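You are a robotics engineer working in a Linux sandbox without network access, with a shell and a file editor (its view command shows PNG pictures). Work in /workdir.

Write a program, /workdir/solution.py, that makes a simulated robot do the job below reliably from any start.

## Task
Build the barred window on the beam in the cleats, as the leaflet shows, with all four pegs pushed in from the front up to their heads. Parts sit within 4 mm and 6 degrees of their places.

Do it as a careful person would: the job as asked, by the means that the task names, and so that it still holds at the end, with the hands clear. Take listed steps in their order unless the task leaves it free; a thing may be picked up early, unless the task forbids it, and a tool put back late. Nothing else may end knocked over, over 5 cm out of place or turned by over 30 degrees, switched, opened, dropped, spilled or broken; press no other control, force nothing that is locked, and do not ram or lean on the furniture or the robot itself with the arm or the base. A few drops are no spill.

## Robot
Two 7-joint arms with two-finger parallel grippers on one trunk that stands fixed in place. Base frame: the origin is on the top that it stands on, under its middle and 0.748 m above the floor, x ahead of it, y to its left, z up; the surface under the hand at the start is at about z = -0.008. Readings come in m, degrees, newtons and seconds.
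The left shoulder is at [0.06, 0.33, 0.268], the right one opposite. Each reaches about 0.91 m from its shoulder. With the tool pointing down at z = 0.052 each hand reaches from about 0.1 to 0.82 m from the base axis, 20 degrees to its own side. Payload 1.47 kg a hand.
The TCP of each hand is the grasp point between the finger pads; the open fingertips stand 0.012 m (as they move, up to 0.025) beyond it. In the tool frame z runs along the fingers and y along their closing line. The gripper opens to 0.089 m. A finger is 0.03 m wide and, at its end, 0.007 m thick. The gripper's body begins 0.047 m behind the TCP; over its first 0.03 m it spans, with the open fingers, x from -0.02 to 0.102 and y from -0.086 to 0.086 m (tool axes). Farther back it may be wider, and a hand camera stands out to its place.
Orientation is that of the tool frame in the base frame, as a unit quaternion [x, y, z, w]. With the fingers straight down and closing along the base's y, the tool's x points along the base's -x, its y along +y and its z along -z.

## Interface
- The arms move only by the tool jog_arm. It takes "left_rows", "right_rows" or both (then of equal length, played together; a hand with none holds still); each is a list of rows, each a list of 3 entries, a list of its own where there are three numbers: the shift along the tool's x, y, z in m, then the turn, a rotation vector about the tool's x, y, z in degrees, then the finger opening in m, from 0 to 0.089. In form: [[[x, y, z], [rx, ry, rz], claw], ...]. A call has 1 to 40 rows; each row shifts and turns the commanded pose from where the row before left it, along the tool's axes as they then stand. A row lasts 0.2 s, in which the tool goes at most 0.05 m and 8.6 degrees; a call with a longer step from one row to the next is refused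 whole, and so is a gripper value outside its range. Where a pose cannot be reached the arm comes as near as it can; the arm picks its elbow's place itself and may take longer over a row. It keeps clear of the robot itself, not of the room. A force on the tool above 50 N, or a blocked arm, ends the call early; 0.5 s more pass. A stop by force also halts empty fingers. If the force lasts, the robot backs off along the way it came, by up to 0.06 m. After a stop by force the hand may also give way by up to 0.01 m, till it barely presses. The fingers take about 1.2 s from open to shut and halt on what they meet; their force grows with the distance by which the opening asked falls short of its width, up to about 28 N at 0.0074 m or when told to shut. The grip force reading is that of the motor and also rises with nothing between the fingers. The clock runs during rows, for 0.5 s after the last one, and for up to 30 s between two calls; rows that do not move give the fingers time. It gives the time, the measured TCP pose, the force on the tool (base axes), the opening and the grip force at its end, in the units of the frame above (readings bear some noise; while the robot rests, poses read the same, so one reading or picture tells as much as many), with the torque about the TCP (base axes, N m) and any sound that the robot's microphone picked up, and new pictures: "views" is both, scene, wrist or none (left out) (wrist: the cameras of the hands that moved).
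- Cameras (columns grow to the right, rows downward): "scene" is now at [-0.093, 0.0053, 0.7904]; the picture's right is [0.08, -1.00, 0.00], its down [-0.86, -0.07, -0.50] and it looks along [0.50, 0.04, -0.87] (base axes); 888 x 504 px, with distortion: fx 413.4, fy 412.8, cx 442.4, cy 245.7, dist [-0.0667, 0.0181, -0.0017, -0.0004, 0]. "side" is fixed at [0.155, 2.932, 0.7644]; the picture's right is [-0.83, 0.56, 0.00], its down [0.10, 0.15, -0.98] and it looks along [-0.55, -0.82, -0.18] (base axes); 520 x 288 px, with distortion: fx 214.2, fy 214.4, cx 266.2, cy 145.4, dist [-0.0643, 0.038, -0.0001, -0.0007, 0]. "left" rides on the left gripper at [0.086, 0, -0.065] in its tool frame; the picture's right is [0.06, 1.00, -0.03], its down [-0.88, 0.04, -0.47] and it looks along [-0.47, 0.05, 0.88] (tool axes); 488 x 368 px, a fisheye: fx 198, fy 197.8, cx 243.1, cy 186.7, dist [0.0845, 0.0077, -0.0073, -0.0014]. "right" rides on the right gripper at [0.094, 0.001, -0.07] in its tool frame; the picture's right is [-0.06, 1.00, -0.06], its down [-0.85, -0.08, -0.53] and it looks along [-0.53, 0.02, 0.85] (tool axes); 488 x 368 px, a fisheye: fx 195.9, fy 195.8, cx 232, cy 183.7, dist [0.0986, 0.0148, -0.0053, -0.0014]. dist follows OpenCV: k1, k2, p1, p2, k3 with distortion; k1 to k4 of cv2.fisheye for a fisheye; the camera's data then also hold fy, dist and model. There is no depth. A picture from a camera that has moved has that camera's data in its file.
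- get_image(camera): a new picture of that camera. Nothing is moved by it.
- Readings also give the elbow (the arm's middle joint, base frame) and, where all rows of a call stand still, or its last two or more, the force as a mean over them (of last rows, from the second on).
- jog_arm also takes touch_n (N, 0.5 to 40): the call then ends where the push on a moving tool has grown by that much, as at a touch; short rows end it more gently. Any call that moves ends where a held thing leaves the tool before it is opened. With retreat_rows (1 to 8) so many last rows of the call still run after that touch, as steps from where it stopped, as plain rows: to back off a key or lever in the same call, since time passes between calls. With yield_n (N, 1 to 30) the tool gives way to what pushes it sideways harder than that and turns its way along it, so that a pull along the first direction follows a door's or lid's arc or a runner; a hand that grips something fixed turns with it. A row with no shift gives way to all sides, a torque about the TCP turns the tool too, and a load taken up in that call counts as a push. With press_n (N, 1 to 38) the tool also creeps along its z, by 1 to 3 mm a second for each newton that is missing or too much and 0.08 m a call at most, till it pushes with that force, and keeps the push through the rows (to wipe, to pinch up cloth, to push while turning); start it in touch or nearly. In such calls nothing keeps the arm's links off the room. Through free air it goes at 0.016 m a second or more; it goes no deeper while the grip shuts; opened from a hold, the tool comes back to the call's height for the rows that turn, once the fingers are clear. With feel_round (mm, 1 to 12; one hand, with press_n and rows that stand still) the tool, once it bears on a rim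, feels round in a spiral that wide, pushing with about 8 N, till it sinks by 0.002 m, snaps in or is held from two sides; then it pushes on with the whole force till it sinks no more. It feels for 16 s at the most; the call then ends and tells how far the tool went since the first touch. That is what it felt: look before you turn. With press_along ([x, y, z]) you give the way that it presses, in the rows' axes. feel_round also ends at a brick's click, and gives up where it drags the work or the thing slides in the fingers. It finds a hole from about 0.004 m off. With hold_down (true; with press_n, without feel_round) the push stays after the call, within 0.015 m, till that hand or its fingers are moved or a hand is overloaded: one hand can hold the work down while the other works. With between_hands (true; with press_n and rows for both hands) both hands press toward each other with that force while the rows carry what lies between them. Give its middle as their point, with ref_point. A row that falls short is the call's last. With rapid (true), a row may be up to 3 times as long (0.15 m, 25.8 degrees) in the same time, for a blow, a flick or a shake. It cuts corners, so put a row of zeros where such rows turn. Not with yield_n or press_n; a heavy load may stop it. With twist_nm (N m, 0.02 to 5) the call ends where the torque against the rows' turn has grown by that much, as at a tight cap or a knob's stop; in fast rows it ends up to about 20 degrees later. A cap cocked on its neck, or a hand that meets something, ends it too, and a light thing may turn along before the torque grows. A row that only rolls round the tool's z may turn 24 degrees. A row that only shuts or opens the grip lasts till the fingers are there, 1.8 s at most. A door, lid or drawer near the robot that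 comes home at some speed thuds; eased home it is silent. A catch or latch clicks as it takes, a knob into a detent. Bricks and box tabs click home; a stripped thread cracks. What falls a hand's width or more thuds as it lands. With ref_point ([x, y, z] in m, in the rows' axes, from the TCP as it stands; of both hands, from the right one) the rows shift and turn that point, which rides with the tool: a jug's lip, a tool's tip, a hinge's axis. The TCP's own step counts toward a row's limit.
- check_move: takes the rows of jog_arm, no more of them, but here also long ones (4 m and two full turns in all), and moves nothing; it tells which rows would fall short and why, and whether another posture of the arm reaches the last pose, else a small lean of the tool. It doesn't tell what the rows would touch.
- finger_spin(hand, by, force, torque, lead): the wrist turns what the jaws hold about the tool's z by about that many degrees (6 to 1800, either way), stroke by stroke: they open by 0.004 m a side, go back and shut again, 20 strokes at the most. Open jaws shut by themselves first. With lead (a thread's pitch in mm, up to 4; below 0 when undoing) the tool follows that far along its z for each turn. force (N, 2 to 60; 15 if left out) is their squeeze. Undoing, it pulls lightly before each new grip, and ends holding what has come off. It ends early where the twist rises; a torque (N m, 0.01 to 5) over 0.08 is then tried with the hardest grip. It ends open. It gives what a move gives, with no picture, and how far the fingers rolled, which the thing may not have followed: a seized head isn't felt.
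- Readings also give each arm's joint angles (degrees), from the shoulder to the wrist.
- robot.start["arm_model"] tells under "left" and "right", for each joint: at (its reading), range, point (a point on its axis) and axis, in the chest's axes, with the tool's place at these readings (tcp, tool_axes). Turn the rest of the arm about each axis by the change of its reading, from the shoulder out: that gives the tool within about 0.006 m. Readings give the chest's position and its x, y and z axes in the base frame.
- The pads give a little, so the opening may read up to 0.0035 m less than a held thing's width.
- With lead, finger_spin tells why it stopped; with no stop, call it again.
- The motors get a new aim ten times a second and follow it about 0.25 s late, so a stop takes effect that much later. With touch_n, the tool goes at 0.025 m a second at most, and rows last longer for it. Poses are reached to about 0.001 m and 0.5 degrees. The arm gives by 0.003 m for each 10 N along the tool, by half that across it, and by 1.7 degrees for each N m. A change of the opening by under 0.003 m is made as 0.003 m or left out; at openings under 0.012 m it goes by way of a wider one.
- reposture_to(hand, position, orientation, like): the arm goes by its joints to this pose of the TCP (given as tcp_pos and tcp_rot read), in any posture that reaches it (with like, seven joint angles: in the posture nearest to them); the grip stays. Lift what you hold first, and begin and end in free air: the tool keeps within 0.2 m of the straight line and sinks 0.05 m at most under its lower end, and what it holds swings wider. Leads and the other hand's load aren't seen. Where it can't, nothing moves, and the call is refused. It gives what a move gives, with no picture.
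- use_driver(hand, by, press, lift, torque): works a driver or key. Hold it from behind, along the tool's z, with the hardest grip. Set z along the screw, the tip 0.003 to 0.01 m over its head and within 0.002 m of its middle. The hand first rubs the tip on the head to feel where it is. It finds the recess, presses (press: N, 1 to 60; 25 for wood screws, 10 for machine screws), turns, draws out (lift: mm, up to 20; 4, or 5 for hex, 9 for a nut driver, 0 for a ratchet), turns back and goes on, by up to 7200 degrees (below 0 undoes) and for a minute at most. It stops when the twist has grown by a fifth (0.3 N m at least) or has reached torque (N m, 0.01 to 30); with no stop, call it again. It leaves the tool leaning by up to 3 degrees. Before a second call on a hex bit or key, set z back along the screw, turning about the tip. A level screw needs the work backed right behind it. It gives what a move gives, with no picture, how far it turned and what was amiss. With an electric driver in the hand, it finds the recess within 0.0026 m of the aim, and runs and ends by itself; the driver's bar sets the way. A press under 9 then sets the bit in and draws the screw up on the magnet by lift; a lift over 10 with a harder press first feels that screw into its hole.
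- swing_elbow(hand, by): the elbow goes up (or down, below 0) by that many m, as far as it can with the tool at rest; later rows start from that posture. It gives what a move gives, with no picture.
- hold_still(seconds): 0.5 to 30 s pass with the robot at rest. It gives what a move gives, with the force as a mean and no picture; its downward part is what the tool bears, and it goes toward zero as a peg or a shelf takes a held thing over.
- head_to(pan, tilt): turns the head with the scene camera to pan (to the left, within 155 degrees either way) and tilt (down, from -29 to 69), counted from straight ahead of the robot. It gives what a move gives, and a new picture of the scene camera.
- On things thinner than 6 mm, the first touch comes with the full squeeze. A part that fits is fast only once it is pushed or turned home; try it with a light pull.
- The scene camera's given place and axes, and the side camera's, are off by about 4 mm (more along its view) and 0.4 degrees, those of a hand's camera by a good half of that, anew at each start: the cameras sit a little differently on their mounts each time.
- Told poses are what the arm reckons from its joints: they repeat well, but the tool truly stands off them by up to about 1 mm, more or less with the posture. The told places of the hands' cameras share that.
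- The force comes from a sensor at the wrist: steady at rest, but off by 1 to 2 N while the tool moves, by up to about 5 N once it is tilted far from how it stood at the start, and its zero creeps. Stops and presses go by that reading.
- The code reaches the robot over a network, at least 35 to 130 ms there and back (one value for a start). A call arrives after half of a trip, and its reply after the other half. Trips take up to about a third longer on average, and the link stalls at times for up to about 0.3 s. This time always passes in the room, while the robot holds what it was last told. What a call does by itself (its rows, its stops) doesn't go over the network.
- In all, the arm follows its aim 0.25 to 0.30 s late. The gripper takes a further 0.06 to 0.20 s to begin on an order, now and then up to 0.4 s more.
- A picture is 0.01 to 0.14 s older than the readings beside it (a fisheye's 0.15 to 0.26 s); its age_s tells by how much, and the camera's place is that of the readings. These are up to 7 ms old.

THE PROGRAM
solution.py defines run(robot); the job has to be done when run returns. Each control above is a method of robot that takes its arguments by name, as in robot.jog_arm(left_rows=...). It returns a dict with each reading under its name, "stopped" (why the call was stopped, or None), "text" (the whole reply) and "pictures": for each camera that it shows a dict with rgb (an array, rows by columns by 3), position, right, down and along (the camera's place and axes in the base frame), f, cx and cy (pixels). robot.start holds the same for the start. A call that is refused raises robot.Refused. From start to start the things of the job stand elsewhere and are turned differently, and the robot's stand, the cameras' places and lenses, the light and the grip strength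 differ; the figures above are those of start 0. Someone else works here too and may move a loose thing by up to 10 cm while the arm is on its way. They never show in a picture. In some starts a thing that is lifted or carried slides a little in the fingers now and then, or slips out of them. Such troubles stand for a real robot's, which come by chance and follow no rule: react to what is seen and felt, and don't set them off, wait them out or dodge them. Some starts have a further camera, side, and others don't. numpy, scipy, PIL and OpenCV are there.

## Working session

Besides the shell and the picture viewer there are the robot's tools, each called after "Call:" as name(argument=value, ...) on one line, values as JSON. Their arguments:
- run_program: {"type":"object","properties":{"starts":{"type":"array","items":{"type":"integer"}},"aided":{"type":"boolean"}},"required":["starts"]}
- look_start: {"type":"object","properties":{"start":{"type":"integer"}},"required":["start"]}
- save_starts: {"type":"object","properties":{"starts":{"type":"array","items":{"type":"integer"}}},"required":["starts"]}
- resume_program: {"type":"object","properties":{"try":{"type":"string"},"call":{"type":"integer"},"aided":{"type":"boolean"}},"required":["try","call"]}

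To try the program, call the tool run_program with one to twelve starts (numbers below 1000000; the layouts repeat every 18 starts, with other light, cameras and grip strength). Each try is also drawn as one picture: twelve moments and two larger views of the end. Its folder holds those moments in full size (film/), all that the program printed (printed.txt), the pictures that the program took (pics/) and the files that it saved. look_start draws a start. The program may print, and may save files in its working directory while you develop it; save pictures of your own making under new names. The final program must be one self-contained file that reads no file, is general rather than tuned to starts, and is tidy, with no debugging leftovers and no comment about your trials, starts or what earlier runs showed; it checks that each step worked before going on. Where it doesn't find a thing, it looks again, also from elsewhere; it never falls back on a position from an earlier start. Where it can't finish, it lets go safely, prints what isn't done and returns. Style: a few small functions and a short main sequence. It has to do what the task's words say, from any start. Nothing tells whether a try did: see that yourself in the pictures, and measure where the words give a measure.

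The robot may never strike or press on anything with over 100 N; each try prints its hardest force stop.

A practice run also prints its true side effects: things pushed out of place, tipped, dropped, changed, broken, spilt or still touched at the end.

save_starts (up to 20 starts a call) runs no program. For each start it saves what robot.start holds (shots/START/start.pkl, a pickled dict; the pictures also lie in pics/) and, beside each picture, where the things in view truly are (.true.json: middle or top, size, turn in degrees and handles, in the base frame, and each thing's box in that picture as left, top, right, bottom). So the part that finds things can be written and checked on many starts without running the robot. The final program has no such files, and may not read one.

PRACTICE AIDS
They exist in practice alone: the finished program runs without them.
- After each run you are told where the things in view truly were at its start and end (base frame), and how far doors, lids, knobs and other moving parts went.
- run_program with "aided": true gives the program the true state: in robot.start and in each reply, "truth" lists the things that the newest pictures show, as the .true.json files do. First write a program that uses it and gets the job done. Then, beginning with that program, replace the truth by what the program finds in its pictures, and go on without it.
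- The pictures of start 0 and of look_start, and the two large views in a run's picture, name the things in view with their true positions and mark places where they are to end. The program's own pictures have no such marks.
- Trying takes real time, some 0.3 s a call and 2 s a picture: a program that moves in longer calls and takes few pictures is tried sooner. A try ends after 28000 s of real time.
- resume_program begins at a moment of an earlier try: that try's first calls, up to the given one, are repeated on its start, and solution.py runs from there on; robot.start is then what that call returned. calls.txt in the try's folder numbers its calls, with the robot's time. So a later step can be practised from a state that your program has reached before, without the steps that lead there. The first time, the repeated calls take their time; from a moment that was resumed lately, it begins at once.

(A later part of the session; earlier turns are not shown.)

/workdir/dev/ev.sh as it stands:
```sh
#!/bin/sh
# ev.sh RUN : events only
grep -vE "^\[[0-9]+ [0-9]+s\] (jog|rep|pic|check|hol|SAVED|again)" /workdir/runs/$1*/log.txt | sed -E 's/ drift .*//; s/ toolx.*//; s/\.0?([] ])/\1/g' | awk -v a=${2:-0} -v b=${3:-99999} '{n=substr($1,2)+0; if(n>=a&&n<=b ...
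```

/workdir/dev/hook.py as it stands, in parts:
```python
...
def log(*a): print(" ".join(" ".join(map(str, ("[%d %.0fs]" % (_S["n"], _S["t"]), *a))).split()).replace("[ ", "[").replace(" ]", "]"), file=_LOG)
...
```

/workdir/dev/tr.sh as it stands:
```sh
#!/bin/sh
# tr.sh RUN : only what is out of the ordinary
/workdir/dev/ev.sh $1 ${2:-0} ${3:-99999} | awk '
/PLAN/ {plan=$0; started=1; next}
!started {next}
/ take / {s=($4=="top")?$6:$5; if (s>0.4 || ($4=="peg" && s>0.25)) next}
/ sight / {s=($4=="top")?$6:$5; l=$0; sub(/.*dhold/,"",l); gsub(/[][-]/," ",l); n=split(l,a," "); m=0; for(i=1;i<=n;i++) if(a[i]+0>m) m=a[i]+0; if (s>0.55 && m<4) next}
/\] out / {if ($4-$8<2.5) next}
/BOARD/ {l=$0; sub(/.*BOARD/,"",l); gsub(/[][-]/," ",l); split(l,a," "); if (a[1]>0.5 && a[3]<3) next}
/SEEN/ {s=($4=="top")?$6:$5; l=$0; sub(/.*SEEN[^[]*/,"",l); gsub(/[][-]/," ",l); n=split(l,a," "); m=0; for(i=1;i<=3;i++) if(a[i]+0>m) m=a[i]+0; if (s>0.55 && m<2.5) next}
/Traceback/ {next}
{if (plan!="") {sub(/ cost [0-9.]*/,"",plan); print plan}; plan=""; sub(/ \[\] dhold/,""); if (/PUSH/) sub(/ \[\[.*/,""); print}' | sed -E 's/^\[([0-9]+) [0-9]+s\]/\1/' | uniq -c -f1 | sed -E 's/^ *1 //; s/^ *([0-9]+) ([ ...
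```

```bash
cd /workdir && for s in 39 40 41 44 45; do echo "== $s"; dev/tr.sh 021_start$s | grep -v locate | head -48; done
```

```text
== 39
233 PLAN bar left from [-.301 .062 .096] to [.062 0 .11] tilts 0 0
275 SEEN bar .72 [-.4 .9 10.5] [-.1 -.1 -0]
275 PUSH right 0
309 SEEN bar .8 [-2.8 1.2 -.1] [-.8 -1.8 -0]
345 PLAN bar left from [-.369 -0 .096] to [-.021 0 .11] tilts 0 0
357 take bar .4 [-.8 .2 -.1] .2
592 PLAN collar left from [.399 -.084 .021] to [-.103 0 .107] tilts 1 0
598 TROUBLE there is no free way
789 PLAN peg right from [.041 -.092 .007] to [-.158 -.032 .023] tilts 20 20
833 SEEN peg .71 [-.4 -9.3 -.8] [1.1 -.3 -.4]
833 PUSH right 1.2
872 PLAN peg left from [.108 -.084 .007] to [.158 -.032 .023] tilts 19 20
922 SEEN peg .69 [.4 -14.8 -.2] [1.2 1.3 .7]
922 PUSH left .9
959 PLAN peg left from [-.023 -.098 .006] to [-.158 -.032 .198] tilts 2 0
1019 SEEN peg .69 [1 -19.4 -1.5] [1.4 2 .9]
1019 PUSH left .3
1080 PLAN peg right from [-.11 -.086 .008] to [.158 -.032 .198] tilts 25 25
1111 SEEN peg .75 [2.4 -30 3.4] [-4.7 -.5 2.7]
1111 PUSH left .4
== 40
204 PLAN bar left from [-.298 .001 .094] to [.101 0 .108] tilts 1 0
211 take bar .34 [-.8 -.5 0] .2
277 PLAN bar left from [-.296 .061 .094] to [.02 0 .108] tilts 0 0
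302 sight bar .73 [.6 .6 8.4] [.5 .5 -.1]
305 sight bar .78 [.6 -.1 -8.8] [-.3 -.4 -0]
628 PLAN collar left from [.21 -.048 .02] to [.101 -0 .105] tilts 15 15
650 sight collar .7 [2.6 -.8 -1.8] [-.3 -4 .1]
653 sight collar .68 [-3.7 -0 0] [-1 5.9 .2]
678 PLAN strap right from [.143 .155 .016] to [0 0 .128] tilts 0 0
696 TROUBLE there is no place for the hand
781 PLAN peg right from [.08 -.092 .007] to [-.155 -.031 .022] tilts 14 14
802 TROUBLE the peg can't be brought to its place as it is held
814 PLAN peg right from [.085 -.151 -.002] to [-.155 -.031 .022] tilts 14 14
836 TROUBLE the peg can't be brought to its place as it is held
842 PLAN peg right from [.044 -.168 -.002] to [-.155 -.031 .022] tilts 14 14
858 TROUBLE the peg can't be brought to its place as it is held
866 PLAN peg right from [.081 -.156 -.002] to [-.155 -.031 .022] tilts 14 14
888 TROUBLE the peg can't be brought to its place as it is held
897 PLAN peg right from [-.052 -.088 .006] to [-.155 -.031 .022] tilts 14 14
922 TROUBLE the peg can't be brought to its place as it is held
928 PLAN peg right from [-.089 -.094 .006] to [-.155 -.031 .022] tilts 16 14
942 TROUBLE the peg can't be brought to its place as it is held
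949 PLAN peg left from [-.17 .124 .006] to [-.155 -.031 .022] tilts 14 14
959 TROUBLE the peg can't be brought to its place as it is held
966 PLAN peg right from [.057 -.155 -.003] to [-.155 -.031 .022] tilts 14 14
989 TROUBLE the peg can't be brought to its place as it is held
995 PLAN peg right from [.155 .118 .007] to [-.155 -.031 .022] tilts 14 14
1011 TROUBLE the peg can't be brought to its place as it is held
1017 PLAN peg right from [.018 -.144 -.003] to [-.155 -.031 .022] tilts 14 14
1040 TROUBLE the peg can't be brought to its place as it is held
1046 PLAN peg right from [.049 -.181 -.003] to [-.155 -.031 .022] tilts 14 14
1058 TROUBLE the peg can't be brought to its place as it is held
1064 PLAN peg right from [-.024 -.186 -.002] to [-.155 -.031 .022] tilts 14 14
1081 TROUBLE the peg can't be brought to its place as it is held
== 41
167 PLAN bar left from [-.301 -0 .096] to [.103 0 .11] tilts 0 0
203 SEEN bar .81 [-.5 .8 3.7] [-.1 -.1 -0]
203 PUSH right 0
231 PLAN bar left from [-.301 -.062 .096] to [.062 0 .11] tilts 0 0
273 SEEN bar .82 [-1 .4 12] [.7 .7 0]
273 PUSH right 0
346 PLAN bar left from [-.368 0 .096] to [-.021 0 .11] tilts 0 0
366 TROUBLE the arm was stopped on its way
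381 PLAN bar left from [-.036 .096 .092] to [-.021 0 .11] tilts 0 0
385 take bar .34 [-2 2.3 -.1] .2
390 TROUBLE the fingers missed a bar
399 SEEN bar .28 [-.6 .1 19] [-.4 -.4 0]
458 PLAN bar left from [-.368 -.062 .097] to [-.062 0 .11] tilts 0 0
494 out 19.2 of 20 goal 0 15
523 out 17.8 of 20 goal 0 16
544 sight bar .77 [37.8 -2.1 50.5] [.4 .4 -.5]
561 sight bar .54 [4.5 .7 -30] [-.8 -38.3 -.1]
575 sight bar .48 [-5.2 -1 .6] [.9 4.8 .3]
578 sight bar .5 [38 3.9 -51.9] [.3 1.6 .7]
578 TROUBLE a bar would not go in
589 PLAN bar left from [.108 .074 .104] to [-.062 0 .11] tilts 0 0
599 TROUBLE there is no free way
599 PLAN bar left from [.108 .074 .104] to [-.062 0 .11] tilts 0 0
614 TROUBLE there is no free way
614 PLAN bar left from [.108 .074 .104] to [-.062 0 .11] tilts 0 0
624 TROUBLE there is no free way
624 PLAN bar left from [.108 .074 .104] to [-.062 0 .11] tilts 0 0
625 TROUBLE there is no free way
625 PLAN bar left from [.108 .074 .104] to [-.062 0 .11] tilts 0 0
634 TROUBLE there is no free way
634 PLAN bar left from [.108 .074 .104] to [-.062 0 .11] tilts 0 0
635 TROUBLE there is no free way
635 PLAN bar left from [.108 .074 .104] to [-.062 0 .11] tilts 0 0
648 TROUBLE there is no free way
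648 PLAN bar right from [.108 .074 .104] to [-.062 0 .11] tilts 0 0
660 take bar .12 [.5 1.2 -0] .1
660 TROUBLE a bar is no longer where it was
753 PLAN collar right from [.318 -.02 .02] to [-.103 0 .059] tilts 3 0
778 sight collar .53 [-5.9 -.5 .9] [.3 6 -0]
789 sight collar .6 [6.4 .3 -.5] [-.4 -6.5 -.1]
804 sight collar .53 [.3 -.2 -.3] [.7 -.2 -0]
866 PLAN strap left from [-.154 .159 .016] to [0 0 .083] tilts 1 0
891 TROUBLE there is no place for the hand
11x 892 TROUBLE there is no room to set a strap down
== 44
75 PLAN post left from [.37 .049 .055] to [-.163 0 .113] tilts 37 30
84 take post .19 [-1.3 -3.7 0] .5
84 TROUBLE a post is no longer where it was
110 PLAN post right from [.367 .049 .054] to [-.163 0 .113] tilts 67 30
127 TROUBLE the fingers missed a post
302 PLAN bar left from [-.31 -.064 .098] to [.064 -0 .113] tilts 0 0
338 SEEN bar .79 [1 .6 17.9] [-.7 .7 -0]
338 PUSH right 0
405 PLAN bar left from [-.379 -0 .099] to [-.021 -0 .113] tilts 0 0
441 SEEN bar .85 [.7 .3 8] [-.8 .5 -0]
441 PUSH right 0
472 SEEN bar .88 [.6 .2 18.4] [0 .3 -0]
472 PUSH right 0
658 PLAN strap right from [.152 .166 .017] to [0 0 .086] tilts 0 0
676 TROUBLE there is no place for the hand
879 PLAN peg left from [.082 -.099 .006] to [-.163 -.033 .024] tilts 22 20
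902 TROUBLE the peg can't be brought to its place as it is held
914 PLAN peg left from [.161 .105 .006] to [-.163 -.033 .024] tilts 20 20
928 TROUBLE the peg can't be brought to its place as it is held
934 PLAN peg left from [-.155 .132 .006] to [-.163 -.033 .024] tilts 14 14
948 TROUBLE the peg can't be brought to its place as it is held
966 PLAN peg left from [.124 -.163 .023] to [-.163 -.033 .024] tilts 20 20
973 take peg .18 [2.3 -1.3 .1] 1.8
973 TROUBLE a peg is no longer where it was
1003 PLAN peg left from [.116 -.173 -.002] to [-.163 -.033 .024] tilts 16 20
1024 TROUBLE the peg can't be brought to its place as it is held
1032 PLAN peg left from [.09 -.171 -.002] to [-.163 -.033 .024] tilts 20 20
1048 TROUBLE the peg can't be brought to its place as it is held
1057 PLAN peg left from [-.148 .109 .007] to [-.163 -.033 .024] tilts 20 20
1077 TROUBLE the peg can't be brought to its place as it is held
1086 PLAN peg left from [.06 -.173 -.002] to [-.163 -.033 .024] tilts 14 14
1094 TROUBLE the peg can't be brought to its place as it is held
1103 PLAN peg left from [-.139 .13 .007] to [-.163 -.033 .024] tilts 20 20
1120 TROUBLE the peg can't be brought to its place as it is held
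1129 PLAN peg left from [.081 -.224 -.001] to [-.163 -.033 .024] tilts 20 20
1149 TROUBLE the peg can't be brought to its place as it is held
1155 TROUBLE the arm was stopped on its way
1164 PLAN peg left from [.084 -.158 -.001] to [-.163 -.033 .024] tilts 14 14
1172 TROUBLE the peg can't be brought to its place as it is held
== 45
218 PLAN bar left from [-.313 .064 .1] to [.064 0 .115] tilts 0 0
231 TROUBLE the bar can't be brought to its place as it is held
237 PLAN bar left from [-.024 .096 .096] to [.064 0 .115] tilts 0 0
250 TROUBLE the bar can't be brought to its place as it is held
260 PLAN bar left from [-.082 .094 .096] to [.064 0 .115] tilts 0 0
268 TROUBLE the bar can't be brought to its place as it is held
274 PLAN bar left from [-.102 .091 .097] to [.064 0 .115] tilts 0 0
282 TROUBLE the bar can't be brought to its place as it is held
288 PLAN bar left from [-.077 .068 .097] to [.064 0 .115] tilts 0 0
296 TROUBLE the bar can't be brought to its place as it is held
302 PLAN bar left from [-.095 .089 .097] to [.064 0 .115] tilts 15 15
339 SEEN bar .81 [-.6 1.1 15.2] [.9 .7 -0]
339 PUSH right 0
370 PLAN bar left from [-.313 -.065 .101] to [.021 0 .115] tilts 0 0
407 SEEN bar .77 [-.1 -.2 17.8] [.1 .1 0]
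407 PUSH right 0
438 PLAN bar left from [-.382 -.001 .1] to [-.021 0 .115] tilts 0 0
463 sight bar .69 [-.7 -.2 31.8] [-.8 .8 0]
474 sight bar .7 [2.3 .6 -32] [.6 -.9 -0]
756 PLAN collar right from [.132 -.051 .02] to [.107 0 .112] tilts 60 60
792 out 120.2 of 121 goal 0 15
924 PLAN peg left from [-.066 -.103 .006] to [-.165 -.033 .024] tilts 14 14
969 SEEN peg .61 [.2 -28.9 -.3] [.6 .8 -.1]
969 PUSH left 1.3
1009 PLAN peg right from [.099 -.104 .006] to [.165 -.033 .024] tilts 19 20
1063 SEEN peg .77 [-.3 -19.3 1] [-.1 .4 -.4]
1063 PUSH right 1.2
1108 PLAN peg right from [.043 -.097 .005] to [-.165 -.033 .206] tilts 13 14
1134 sight peg .68 [2.7 .8 -5.2] [-.3 .1 -0]
1167 SEEN peg .6 [0 -19.5 -1.4] [2.5 -.1 .2]
1167 PUSH right .4
12x 1210 TROUBLE no peg can be gripped
```

```bash
cd /workdir && cat > dev/q.sh <<'EOF'
#!/bin/sh
# q.sh RUN FROM TO : moves with joint angles
awk -v a=$2 -v b=$3 '{n=substr($1,2)+0; if(n>=a&&n<=b) print}' /workdir/runs/$1*/log.txt | grep -v "\] pic \|locate" | sed -E "s/ e \[.* w / w/; s/^\[([0-9]+) [0-9]+s\]/\1/; s/\.0?([] ])/\1/g; s/ hand would fall short//; s/the arm would //; s/ of the arm reaches the last pose//; s/ reaches the last pose from here//" | cut -c1-${4:-190}
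EOF
chmod +x dev/q.sh; dev/q.sh 021_start36 66 85; echo; dev/q.sh 021_start37 76 80; echo; dev/q.sh 021_start45 218 231; cat runs/021*/log.txt | grep "fall short" | sed -E 's/.*\(row [0-9]+: ([^;]*);.*/\1/; s/[0-9]+/N/g' | sort | uniq -c;  cat runs/021*/log.txt | grep -c REFUSED
```

```text
66 jog right 30 p [66.7 -11.8 245.6] t11 w88.7 q [44 -21 5 136 11 58 130]
67 again bar 0.502064624826862
67 again bar 0.6049658272488458
67 again bar 0.5526035041607118
67 again bar 0.5428861508926476
67 again bar 0.46942080918262896
67 again bar 0.5708334741092608
67 again top beam 0.6876581414522009
67 again post 0.7226449612691195
67 SAVED 0
67 PLAN post left cost 0.3 from [0.323 0.118 0.097] to [-0.153 0 0.107] tilts 0 0 toolx [1 -0 -0] [55 55 0 46 0 79 -140] [28 -43 1 163 1 60 -54]
69 jog right 2 p [65.4 -10.9 328.6] t11 w88.7 q [45 -22 4 124 10 70 132]
70 rep right 0 p [576.1 -84.5 366.7] t0 w88.7 q [-39 -34 -1 124 0 89 60]
72 jog right 3 p [575.9 -84.1 366.5] t0 w88.7 q [-39 -34 -1 124 0 89 60]
73 jog left 1 p [-417 326.7 366.5] t0 w58.7 q [-18 14 -2 76 1 90 60]
75 jog left 3 p [-430.7 260.5 426.7] t0 w58.7 q [-20 4 -4 79 0 97 56]
76 rep left 0 p [197.1 33.7 396.6] t0 w58.7 q [54 18 5 66 -2 96 -137]
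77 check left ['left: row 2 (row 2: the arm is stretched; short by 0.03 m and 0 degrees; no clear posture; it does with the tool turned by [-13.0, -7.0, 0] degrees about the base axes)']
79 jog left 2 p [152.7 61.9 463.1] t0 w58.7 q [50 19 4 52 -2 108 -142]
80 rep left 0 p [200.9 29.6 453] t0 w58.7 q [55 28 6 41 -3 111 -136]
81 check left ['left: row 2 (row 2: the arm is stretched; short by 0.043 m and 0 degrees; no clear posture; it does with the tool turned by [-13.0, -7.0, 0] degrees about the base axes)']
83 jog left 2 p [129.1 25.2 422.8] t0 w58.7 q [49 4 6 79 0 96 -140]
84 rep left 0 p [251.7 -16.2 355.2] t0 w58.7 q [61 23 5 66 -2 91 -130]
85 check left ['left: row 2 (row 2: the arm is stretched; short by 0.029 m and 0 degrees; no clear posture; it does with the tool turned by [-13.0, -7.0, 0] degrees about the base axes)']
85 TROUBLE there is no free way
85 PLAN post left cost 0.3 from [0.323 0.118 0.097] to [-0.153 0 0.107] tilts 0 0 toolx [-1 0 -0] [56 55 -0 45 0 79 40] [28 -43 0 163 0 60 126]

76 jog right 7 p [52.2 38 93.3] t21 w88.8 q [39 29 17 101 8 66 -136]
77 again bar 0.5034058360106244
77 again bar 0.5137906215142061
77 again bar 0.5360280579095835
77 again bar 0.5154702165301855
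77 again bar 0.600048949847144
77 again bar 0.5603493193885094
77 again top beam 0.8003761089964899
77 again post 0.7194467662084804
77 again post 0.8174240492169608
77 SAVED 0
77 PLAN post left cost 1.8 from [0.301 0.191 0.016] to [-0.159 0 0.111] tilts 30 60 toolx [0.5 -0 -0.9] [65 58 -4 63 -24 74 128] [47 -13 0 152 -35 93 -26]
79 jog right 23 p [497.3 74.4 364] t0 w88.8 q [10 -34 -6 124 -4 90 -56]
80 jog left 1 p [-507.6 205 364.3] t0 w60.8 q [-39 14 -1 77 0 90 0]
80 TROUBLE there is no free way
80 PLAN post left cost 2.3 from [0.301 0.191 0.016] to [-0.159 0 0.111] tilts 30 60 toolx [-0.5 0 0.9] [65 58 -4 64 -24 74 -52] [44 -13 4 152 -35 92 153]

218 SEEN bar 0.9 [-0.7 0.7 -1.1] [0.4 0.3 -0]
218 SAVED 3
218 SAVED 3
218 PLAN bar left cost 0.8 from [-0.313 0.064 0.1] to [0.064 0 0.115] tilts 0 0 toolx [1 -0 -0] [41 -15 1 141 0 54 -35] [65 60 -0 31 0 89 -12]
220 jog right 4 p [195.7 -85.1 322.7] t66 w20 q [-62 -13 -2 129 42 114 -138]
221 rep right 0 p [298.9 -418.6 360.7] t0 w20 q [12 -82 -35 116 -50 132 -172]
223 jog right 3 p [298.7 -418.4 360.9] t0 w20 q [12 -82 -35 116 -50 132 -172]
224 jog left 1 p [39.4 94.8 151.8] t64 w24.8 q [33 46 12 80 67 61 -118]
226 jog left 18 p [-314 64 261.3] t0 w24.8 q [39 -20 2 131 1 70 -36]
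227 take bar 0.61 [0.2 0.1 -0.1] 0.1
228 jog left 1 p [-313.9 64 261.2] t0 w24.8 q [39 -20 2 131 1 70 -36]
229 jog left 23 {'touch_n': 6} p [-313.1 64.2 171.1] t0 w24.8 q [39 -15 3 141 1 54 -36]
230 jog left 1 p [-313.1 64.3 171.1] t0 w12 q [39 -15 3 141 1 54 -36]
231 jog left 8 p [-313.7 64.1 260.9] t0 w12 q [38 -20 3 130 1 70 -36]
231 TROUBLE the bar can't be brought to its place as it is held
      2 joint N at its end (N is at the shoulder)
      4 joint N, N at its end (N is at the shoulder)
     50 the arm is stretched
     31 the arm would meet the other arm
     68 the arm would meet the robot's body
42
```

```bash
cd /workdir && wc -l src/*.py && cat src/a_geom.py src/b_kin.py
```

```text
  136 src/a_geom.py
   87 src/b_kin.py
  160 src/c_shapes.py
  246 src/d_vision.py
  127 src/e_arm.py
  189 src/f_site.py
  148 src/g_survey.py
  125 src/h_plan.py
  204 src/i_work.py
  154 src/k_main.py
 1576 total
"""Builds the barred window: posts, bars, collars and straps, top beam, pegs.

Parts are found by matching edge models to the hand cameras' pictures. Poses are 4x4 matrices in the
base frame. The window's frame lies under the middle of the bottom beam: x to the right along it,
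y to the back, z up.
"""
from collections import namedtuple
from contextlib import suppress
from functools import cached_property
from itertools import product

import cv2
import numpy as np
from scipy.ndimage import maximum_filter1d
from scipy.spatial.transform import Rotation

X, Y, Z = np.eye(3)
CORNERS = np.array(list(product((-1.0, 1.0), repeat=3)))
NO_BOXES = np.zeros((0, 4, 4))
RANDOM = np.random.default_rng(0)


class Trouble(Exception):
    """A step did not work as planned."""


class NoWay(Trouble):
    """No free way or reachable pose was found."""


# ---------------------------------------------------------------- poses and boxes

def best(scored):
    """The item with the highest score, which is its first entry; (0, None) where there is none."""
    return max(scored, key=lambda item: item[0], default=(0, None))


def unit(v):
    return v / (np.sqrt((v * v).sum(-1, keepdims=True)) + 1e-12)


def pose(position=(0, 0, 0), rotation=np.eye(3)):
    position, rotation = np.asarray(position, float), np.asarray(rotation, float)
    out = np.zeros(np.broadcast_shapes(position.shape[:-1], rotation.shape[:-2]) + (4, 4))
    out[..., :3, :3], out[..., :3, 3], out[..., 3, 3] = rotation, position, 1
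    return out


def shift(x=0.0, y=0.0, z=0.0):
    return pose((x, y, z))


def turn(axis, degrees):
    return pose(rotation=Rotation.from_rotvec(np.multiply.outer(np.radians(degrees), axis)).as_matrix())


def twist(v):
    """The pose made of a shift v[:3] and a rotation vector v[3:]."""
    return pose(v[..., :3], Rotation.from_rotvec(v[..., 3:].reshape(-1, 3)).as_matrix().reshape(*v.shape[:-1], 3, 3))


def inverse(T):
    R = np.swapaxes(T[..., :3, :3], -1, -2)
    return pose(-(R @ T[..., :3, 3:])[..., 0], R)


def tidy(T):
    """The same pose without the rounding errors in its rotation."""
    return pose(T[:3, 3], Rotation.from_matrix(T[:3, :3]).as_matrix())


def carry(T, points):
    return points @ np.swapaxes(T[..., :3, :3], -1, -2) + T[..., None, :3, 3]


def rotvec(R):
    return Rotation.from_matrix(R[..., :3, :3]).as_rotvec()


def apart(A, B):
    """Distance in m and angle in degrees between two poses."""
    return np.linalg.norm(A[:3, 3] - B[:3, 3]), np.degrees(np.linalg.norm(rotvec(inverse(A) @ B)))


def lean(axis):
    """Degrees between a direction and straight up."""
    return np.degrees(np.arccos(np.clip(axis[..., 2], -1, 1)))


def densify(way, step=0.045, angle=8.0):
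    """Evenly spaced poses along a way, without its first one."""
    out = []
    for A, B in zip(way, way[1:]):
        distance, degrees = apart(A, B)
        count = int(max(distance / step, degrees / angle)) + 1
        share = np.arange(1, count + 1)[:, None] / count
        out.append(pose(A[:3, 3] + share * (B[:3, 3] - A[:3, 3]),
                        A[:3, :3] @ Rotation.from_rotvec(share * rotvec(inverse(A) @ B)).as_matrix()))
    return np.concatenate(out)


def box(x, y, z):
    """A box with these spans, as the matrix that maps the cube from -1 to 1 onto it."""
    spans = np.array([x, y, z], float)
    return pose(spans.mean(1), np.diag(np.abs(spans[:, 1] - spans[:, 0]) / 2))


def box_parts(boxes):
    half = np.linalg.norm(boxes[..., :3, :3], axis=-2)
    return boxes[..., :3, 3], boxes[..., :3, :3] / half[..., None, :], half


def clearance(groups, fixed, enough=0.03):
    """For each group of boxes, its least gap to the fixed boxes, by separating axes."""
    ca, Ra, ha = box_parts(groups.reshape(-1, 4, 4))
    cb, Rb, hb = box_parts(fixed)
    reach_a, reach_b = (np.abs(Ra) @ ha[..., None])[..., 0], (np.abs(Rb) @ hb[..., None])[..., 0]
    i, j = np.nonzero((np.abs(ca[:, None] - cb) - reach_a[:, None] - reach_b).max(-1) < enough)
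    A, B = Ra[i].transpose(0, 2, 1), Rb[j].transpose(0, 2, 1)
    crossed = np.cross(A[:, :, None], B[:, None]).reshape(-1, 9, 3) + 1e-6 * Z
    axes = np.concatenate([A, B, unit(crossed)], 1)
    gaps = (np.abs(axes @ (cb[j] - ca[i])[..., None]) - np.abs(axes @ Ra[i]) @ ha[i][..., None]
            - np.abs(axes @ Rb[j]) @ hb[j][..., None]).max((1, 2), initial=-1)
    least = np.full(len(groups), enough)
    np.minimum.at(least, i // groups.shape[1], gaps)
    return least


def hidden(eye, points, boxes, slack=0.002):
    """Which points lie behind one of the boxes, as seen from the eye."""
    to_cube = np.linalg.inv(boxes)[:, :3].astype(np.float32)
    origin, ray = to_cube @ np.float32([*eye, 1])[:, None], to_cube[..., :3] @ np.float32(points - eye).T + 1e-9
    low, high = (-1 - origin) / ray, (1 - origin) / ray
    enter, leave = np.minimum(low, high).max(1), np.maximum(low, high).min(1)
    end = 1 - slack / np.linalg.norm(points - eye, axis=1)
    return ((enter < leave) & (enter > 0) & (enter < end)).any(0)


# ---------------------------------------------------------------- arm kinematics

class Chain:
    """Kinematics of one arm, for many postures at once (angles in radians)."""

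    def __init__(self, model, chest):
        self.rest = np.radians(model["at"])
        self.low, self.high = np.radians(model["range"]).T
        self.points = carry(chest, np.array(model["point"]))
        self.axes = unit(np.array(model["axis"])) @ chest[:3, :3].T
        self.tool = chest @ tidy(pose(model["tcp"], np.transpose(model["tool_axes"])))
        self.shoulder = self.points[0]

    def forward(self, q):
        """The tool's poses, and a point on each joint's axis with that axis."""
        T, points, axes = np.tile(np.eye(4), (len(q), 1, 1)), [], []
        for point, axis, angle in zip(self.points, self.axes, (q - self.rest).T):
            points.append(T[:, :3, :3] @ point + T[:, :3, 3])
            axes.append(T[:, :3, :3] @ axis)
            R = Rotation.from_rotvec(angle[:, None] * axis).as_matrix()
            T = T @ pose(point - R @ point, R)
        return T @ self.tool, np.stack(points, 1), np.stack(axes, 1)

    def boxes(self, q):
        """Boxes round the upper arm, the forearm and the wrist."""
        _, points, axes = self.forward(q)
        start, end, across = points[:, [1, 3, 5]], points[:, [3, 5, 6]], axes[:, [3, 3, 5]]
        start[:, 0] += 0.4 * (end - start)[:, 0]
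        along, (wide, deep) = unit(end - start), np.array([[0.11, 0.08, 0.05], [0.065, 0.06, 0.04]])[..., None]
        return pose((start + end) / 2, np.stack(
            [wide * across, deep * np.cross(along, across), (end - start) / 2 + 0.8 * deep * along], -1))

    def strain(self, q):
        """How awkward postures are: joints near their ends, the elbow swung out or stretched."""
        room = np.minimum(q - self.low, self.high - q)
        return ((np.maximum(0, 1 - room / 0.4) ** 2).sum(-1) + 0.5 * q[..., 2] ** 2 + 0.1 * q[..., 4] ** 2
                + np.maximum(0, 1 - (q[..., 3] - 0.4) / 0.5) ** 2)

    def solve(self, q, goals, rounds, relax=0.0):
        """Damped least-squares steps toward the goals; gives the postures and how far they miss."""
        low, high = self.low + 0.06, self.high - 0.06
        for left in range(rounds, -1, -1):
            T, points, axes = self.forward(q)
            error = np.hstack([goals[..., :3, 3] - T[:, :3, 3], 0.25 * rotvec(goals @ inverse(T))])
            if not left:
                return q, np.linalg.norm(error, axis=1)
            J = np.concatenate([np.cross(axes, T[:, None, :3, 3] - points), 0.25 * axes], 2).transpose(0, 2, 1)
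            wish = np.zeros_like(q)
            if relax and left > 4:
                slope = (self.strain(q[:, None] + 1e-3 * np.eye(7)) - self.strain(q)[:, None]) / 1e-3
                wish = np.clip(-relax * slope, -0.2, 0.2)
            for _ in range(2):
                rest = error[..., None] - J @ wish[..., None]
                step = wish + (J.transpose(0, 2, 1) @ np.linalg.solve(
                    J @ J.transpose(0, 2, 1) + 1e-4 * np.eye(6), rest))[..., 0]
                J = J * ~(((q <= low) & (step < 0)) | ((q >= high) & (step > 0)))[:, None]
            q = np.clip(q + step / np.maximum(1, np.abs(step).max(1, keepdims=True) / 0.4), low, high)

    def postures(self, goals):
        """For each goal, easy postures with the wrist wound either way, and their strain (inf: no reach).

        Close to the shoulder, the wrist may have to be turned over.
        """
        goals = np.repeat(goals, 2, 0)
        away = goals[:, :3, 3] - 0.25 * goals[:, :3, 2] - self.shoulder
        q, strain, todo = np.zeros((len(goals), 7)), np.full(len(goals), np.inf), np.ones(len(goals), bool)
        for bend in ((-10, 0, 110, 0, 70), (-10, 0, 160, 140, -25), (-10, 0, 160, -140, -25)):
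            seeds = np.radians([(0, *bend, wound) for wound in (-100, 100)] * (len(goals) // 2))
            seeds[:, 0] = np.arctan2(away[:, 1], away[:, 0]) * np.sign(self.axes[0, 2])
            q[todo], miss = self.solve(seeds[todo], goals[todo], 26, relax=0.25)
            strain[todo] = np.where(miss < 0.001, self.strain(q[todo]), np.inf)
            todo = np.isinf(strain) & (np.linalg.norm(away, axis=1) < 0.24)
            if not todo.any():
                break
        return q.reshape(-1, 2, 7), strain.reshape(-1, 2)

    def follow(self, q, way):
        """The postures along a way from posture q, or None where the arm would fall short."""
        trail = [q[None]]
        for goal in densify(way, 0.05, 12):
            q, miss = self.solve(trail[-1], goal, 3)
            if miss[0] > 0.002:
                return None
            trail.append(q)
        return np.concatenate(trail)
```

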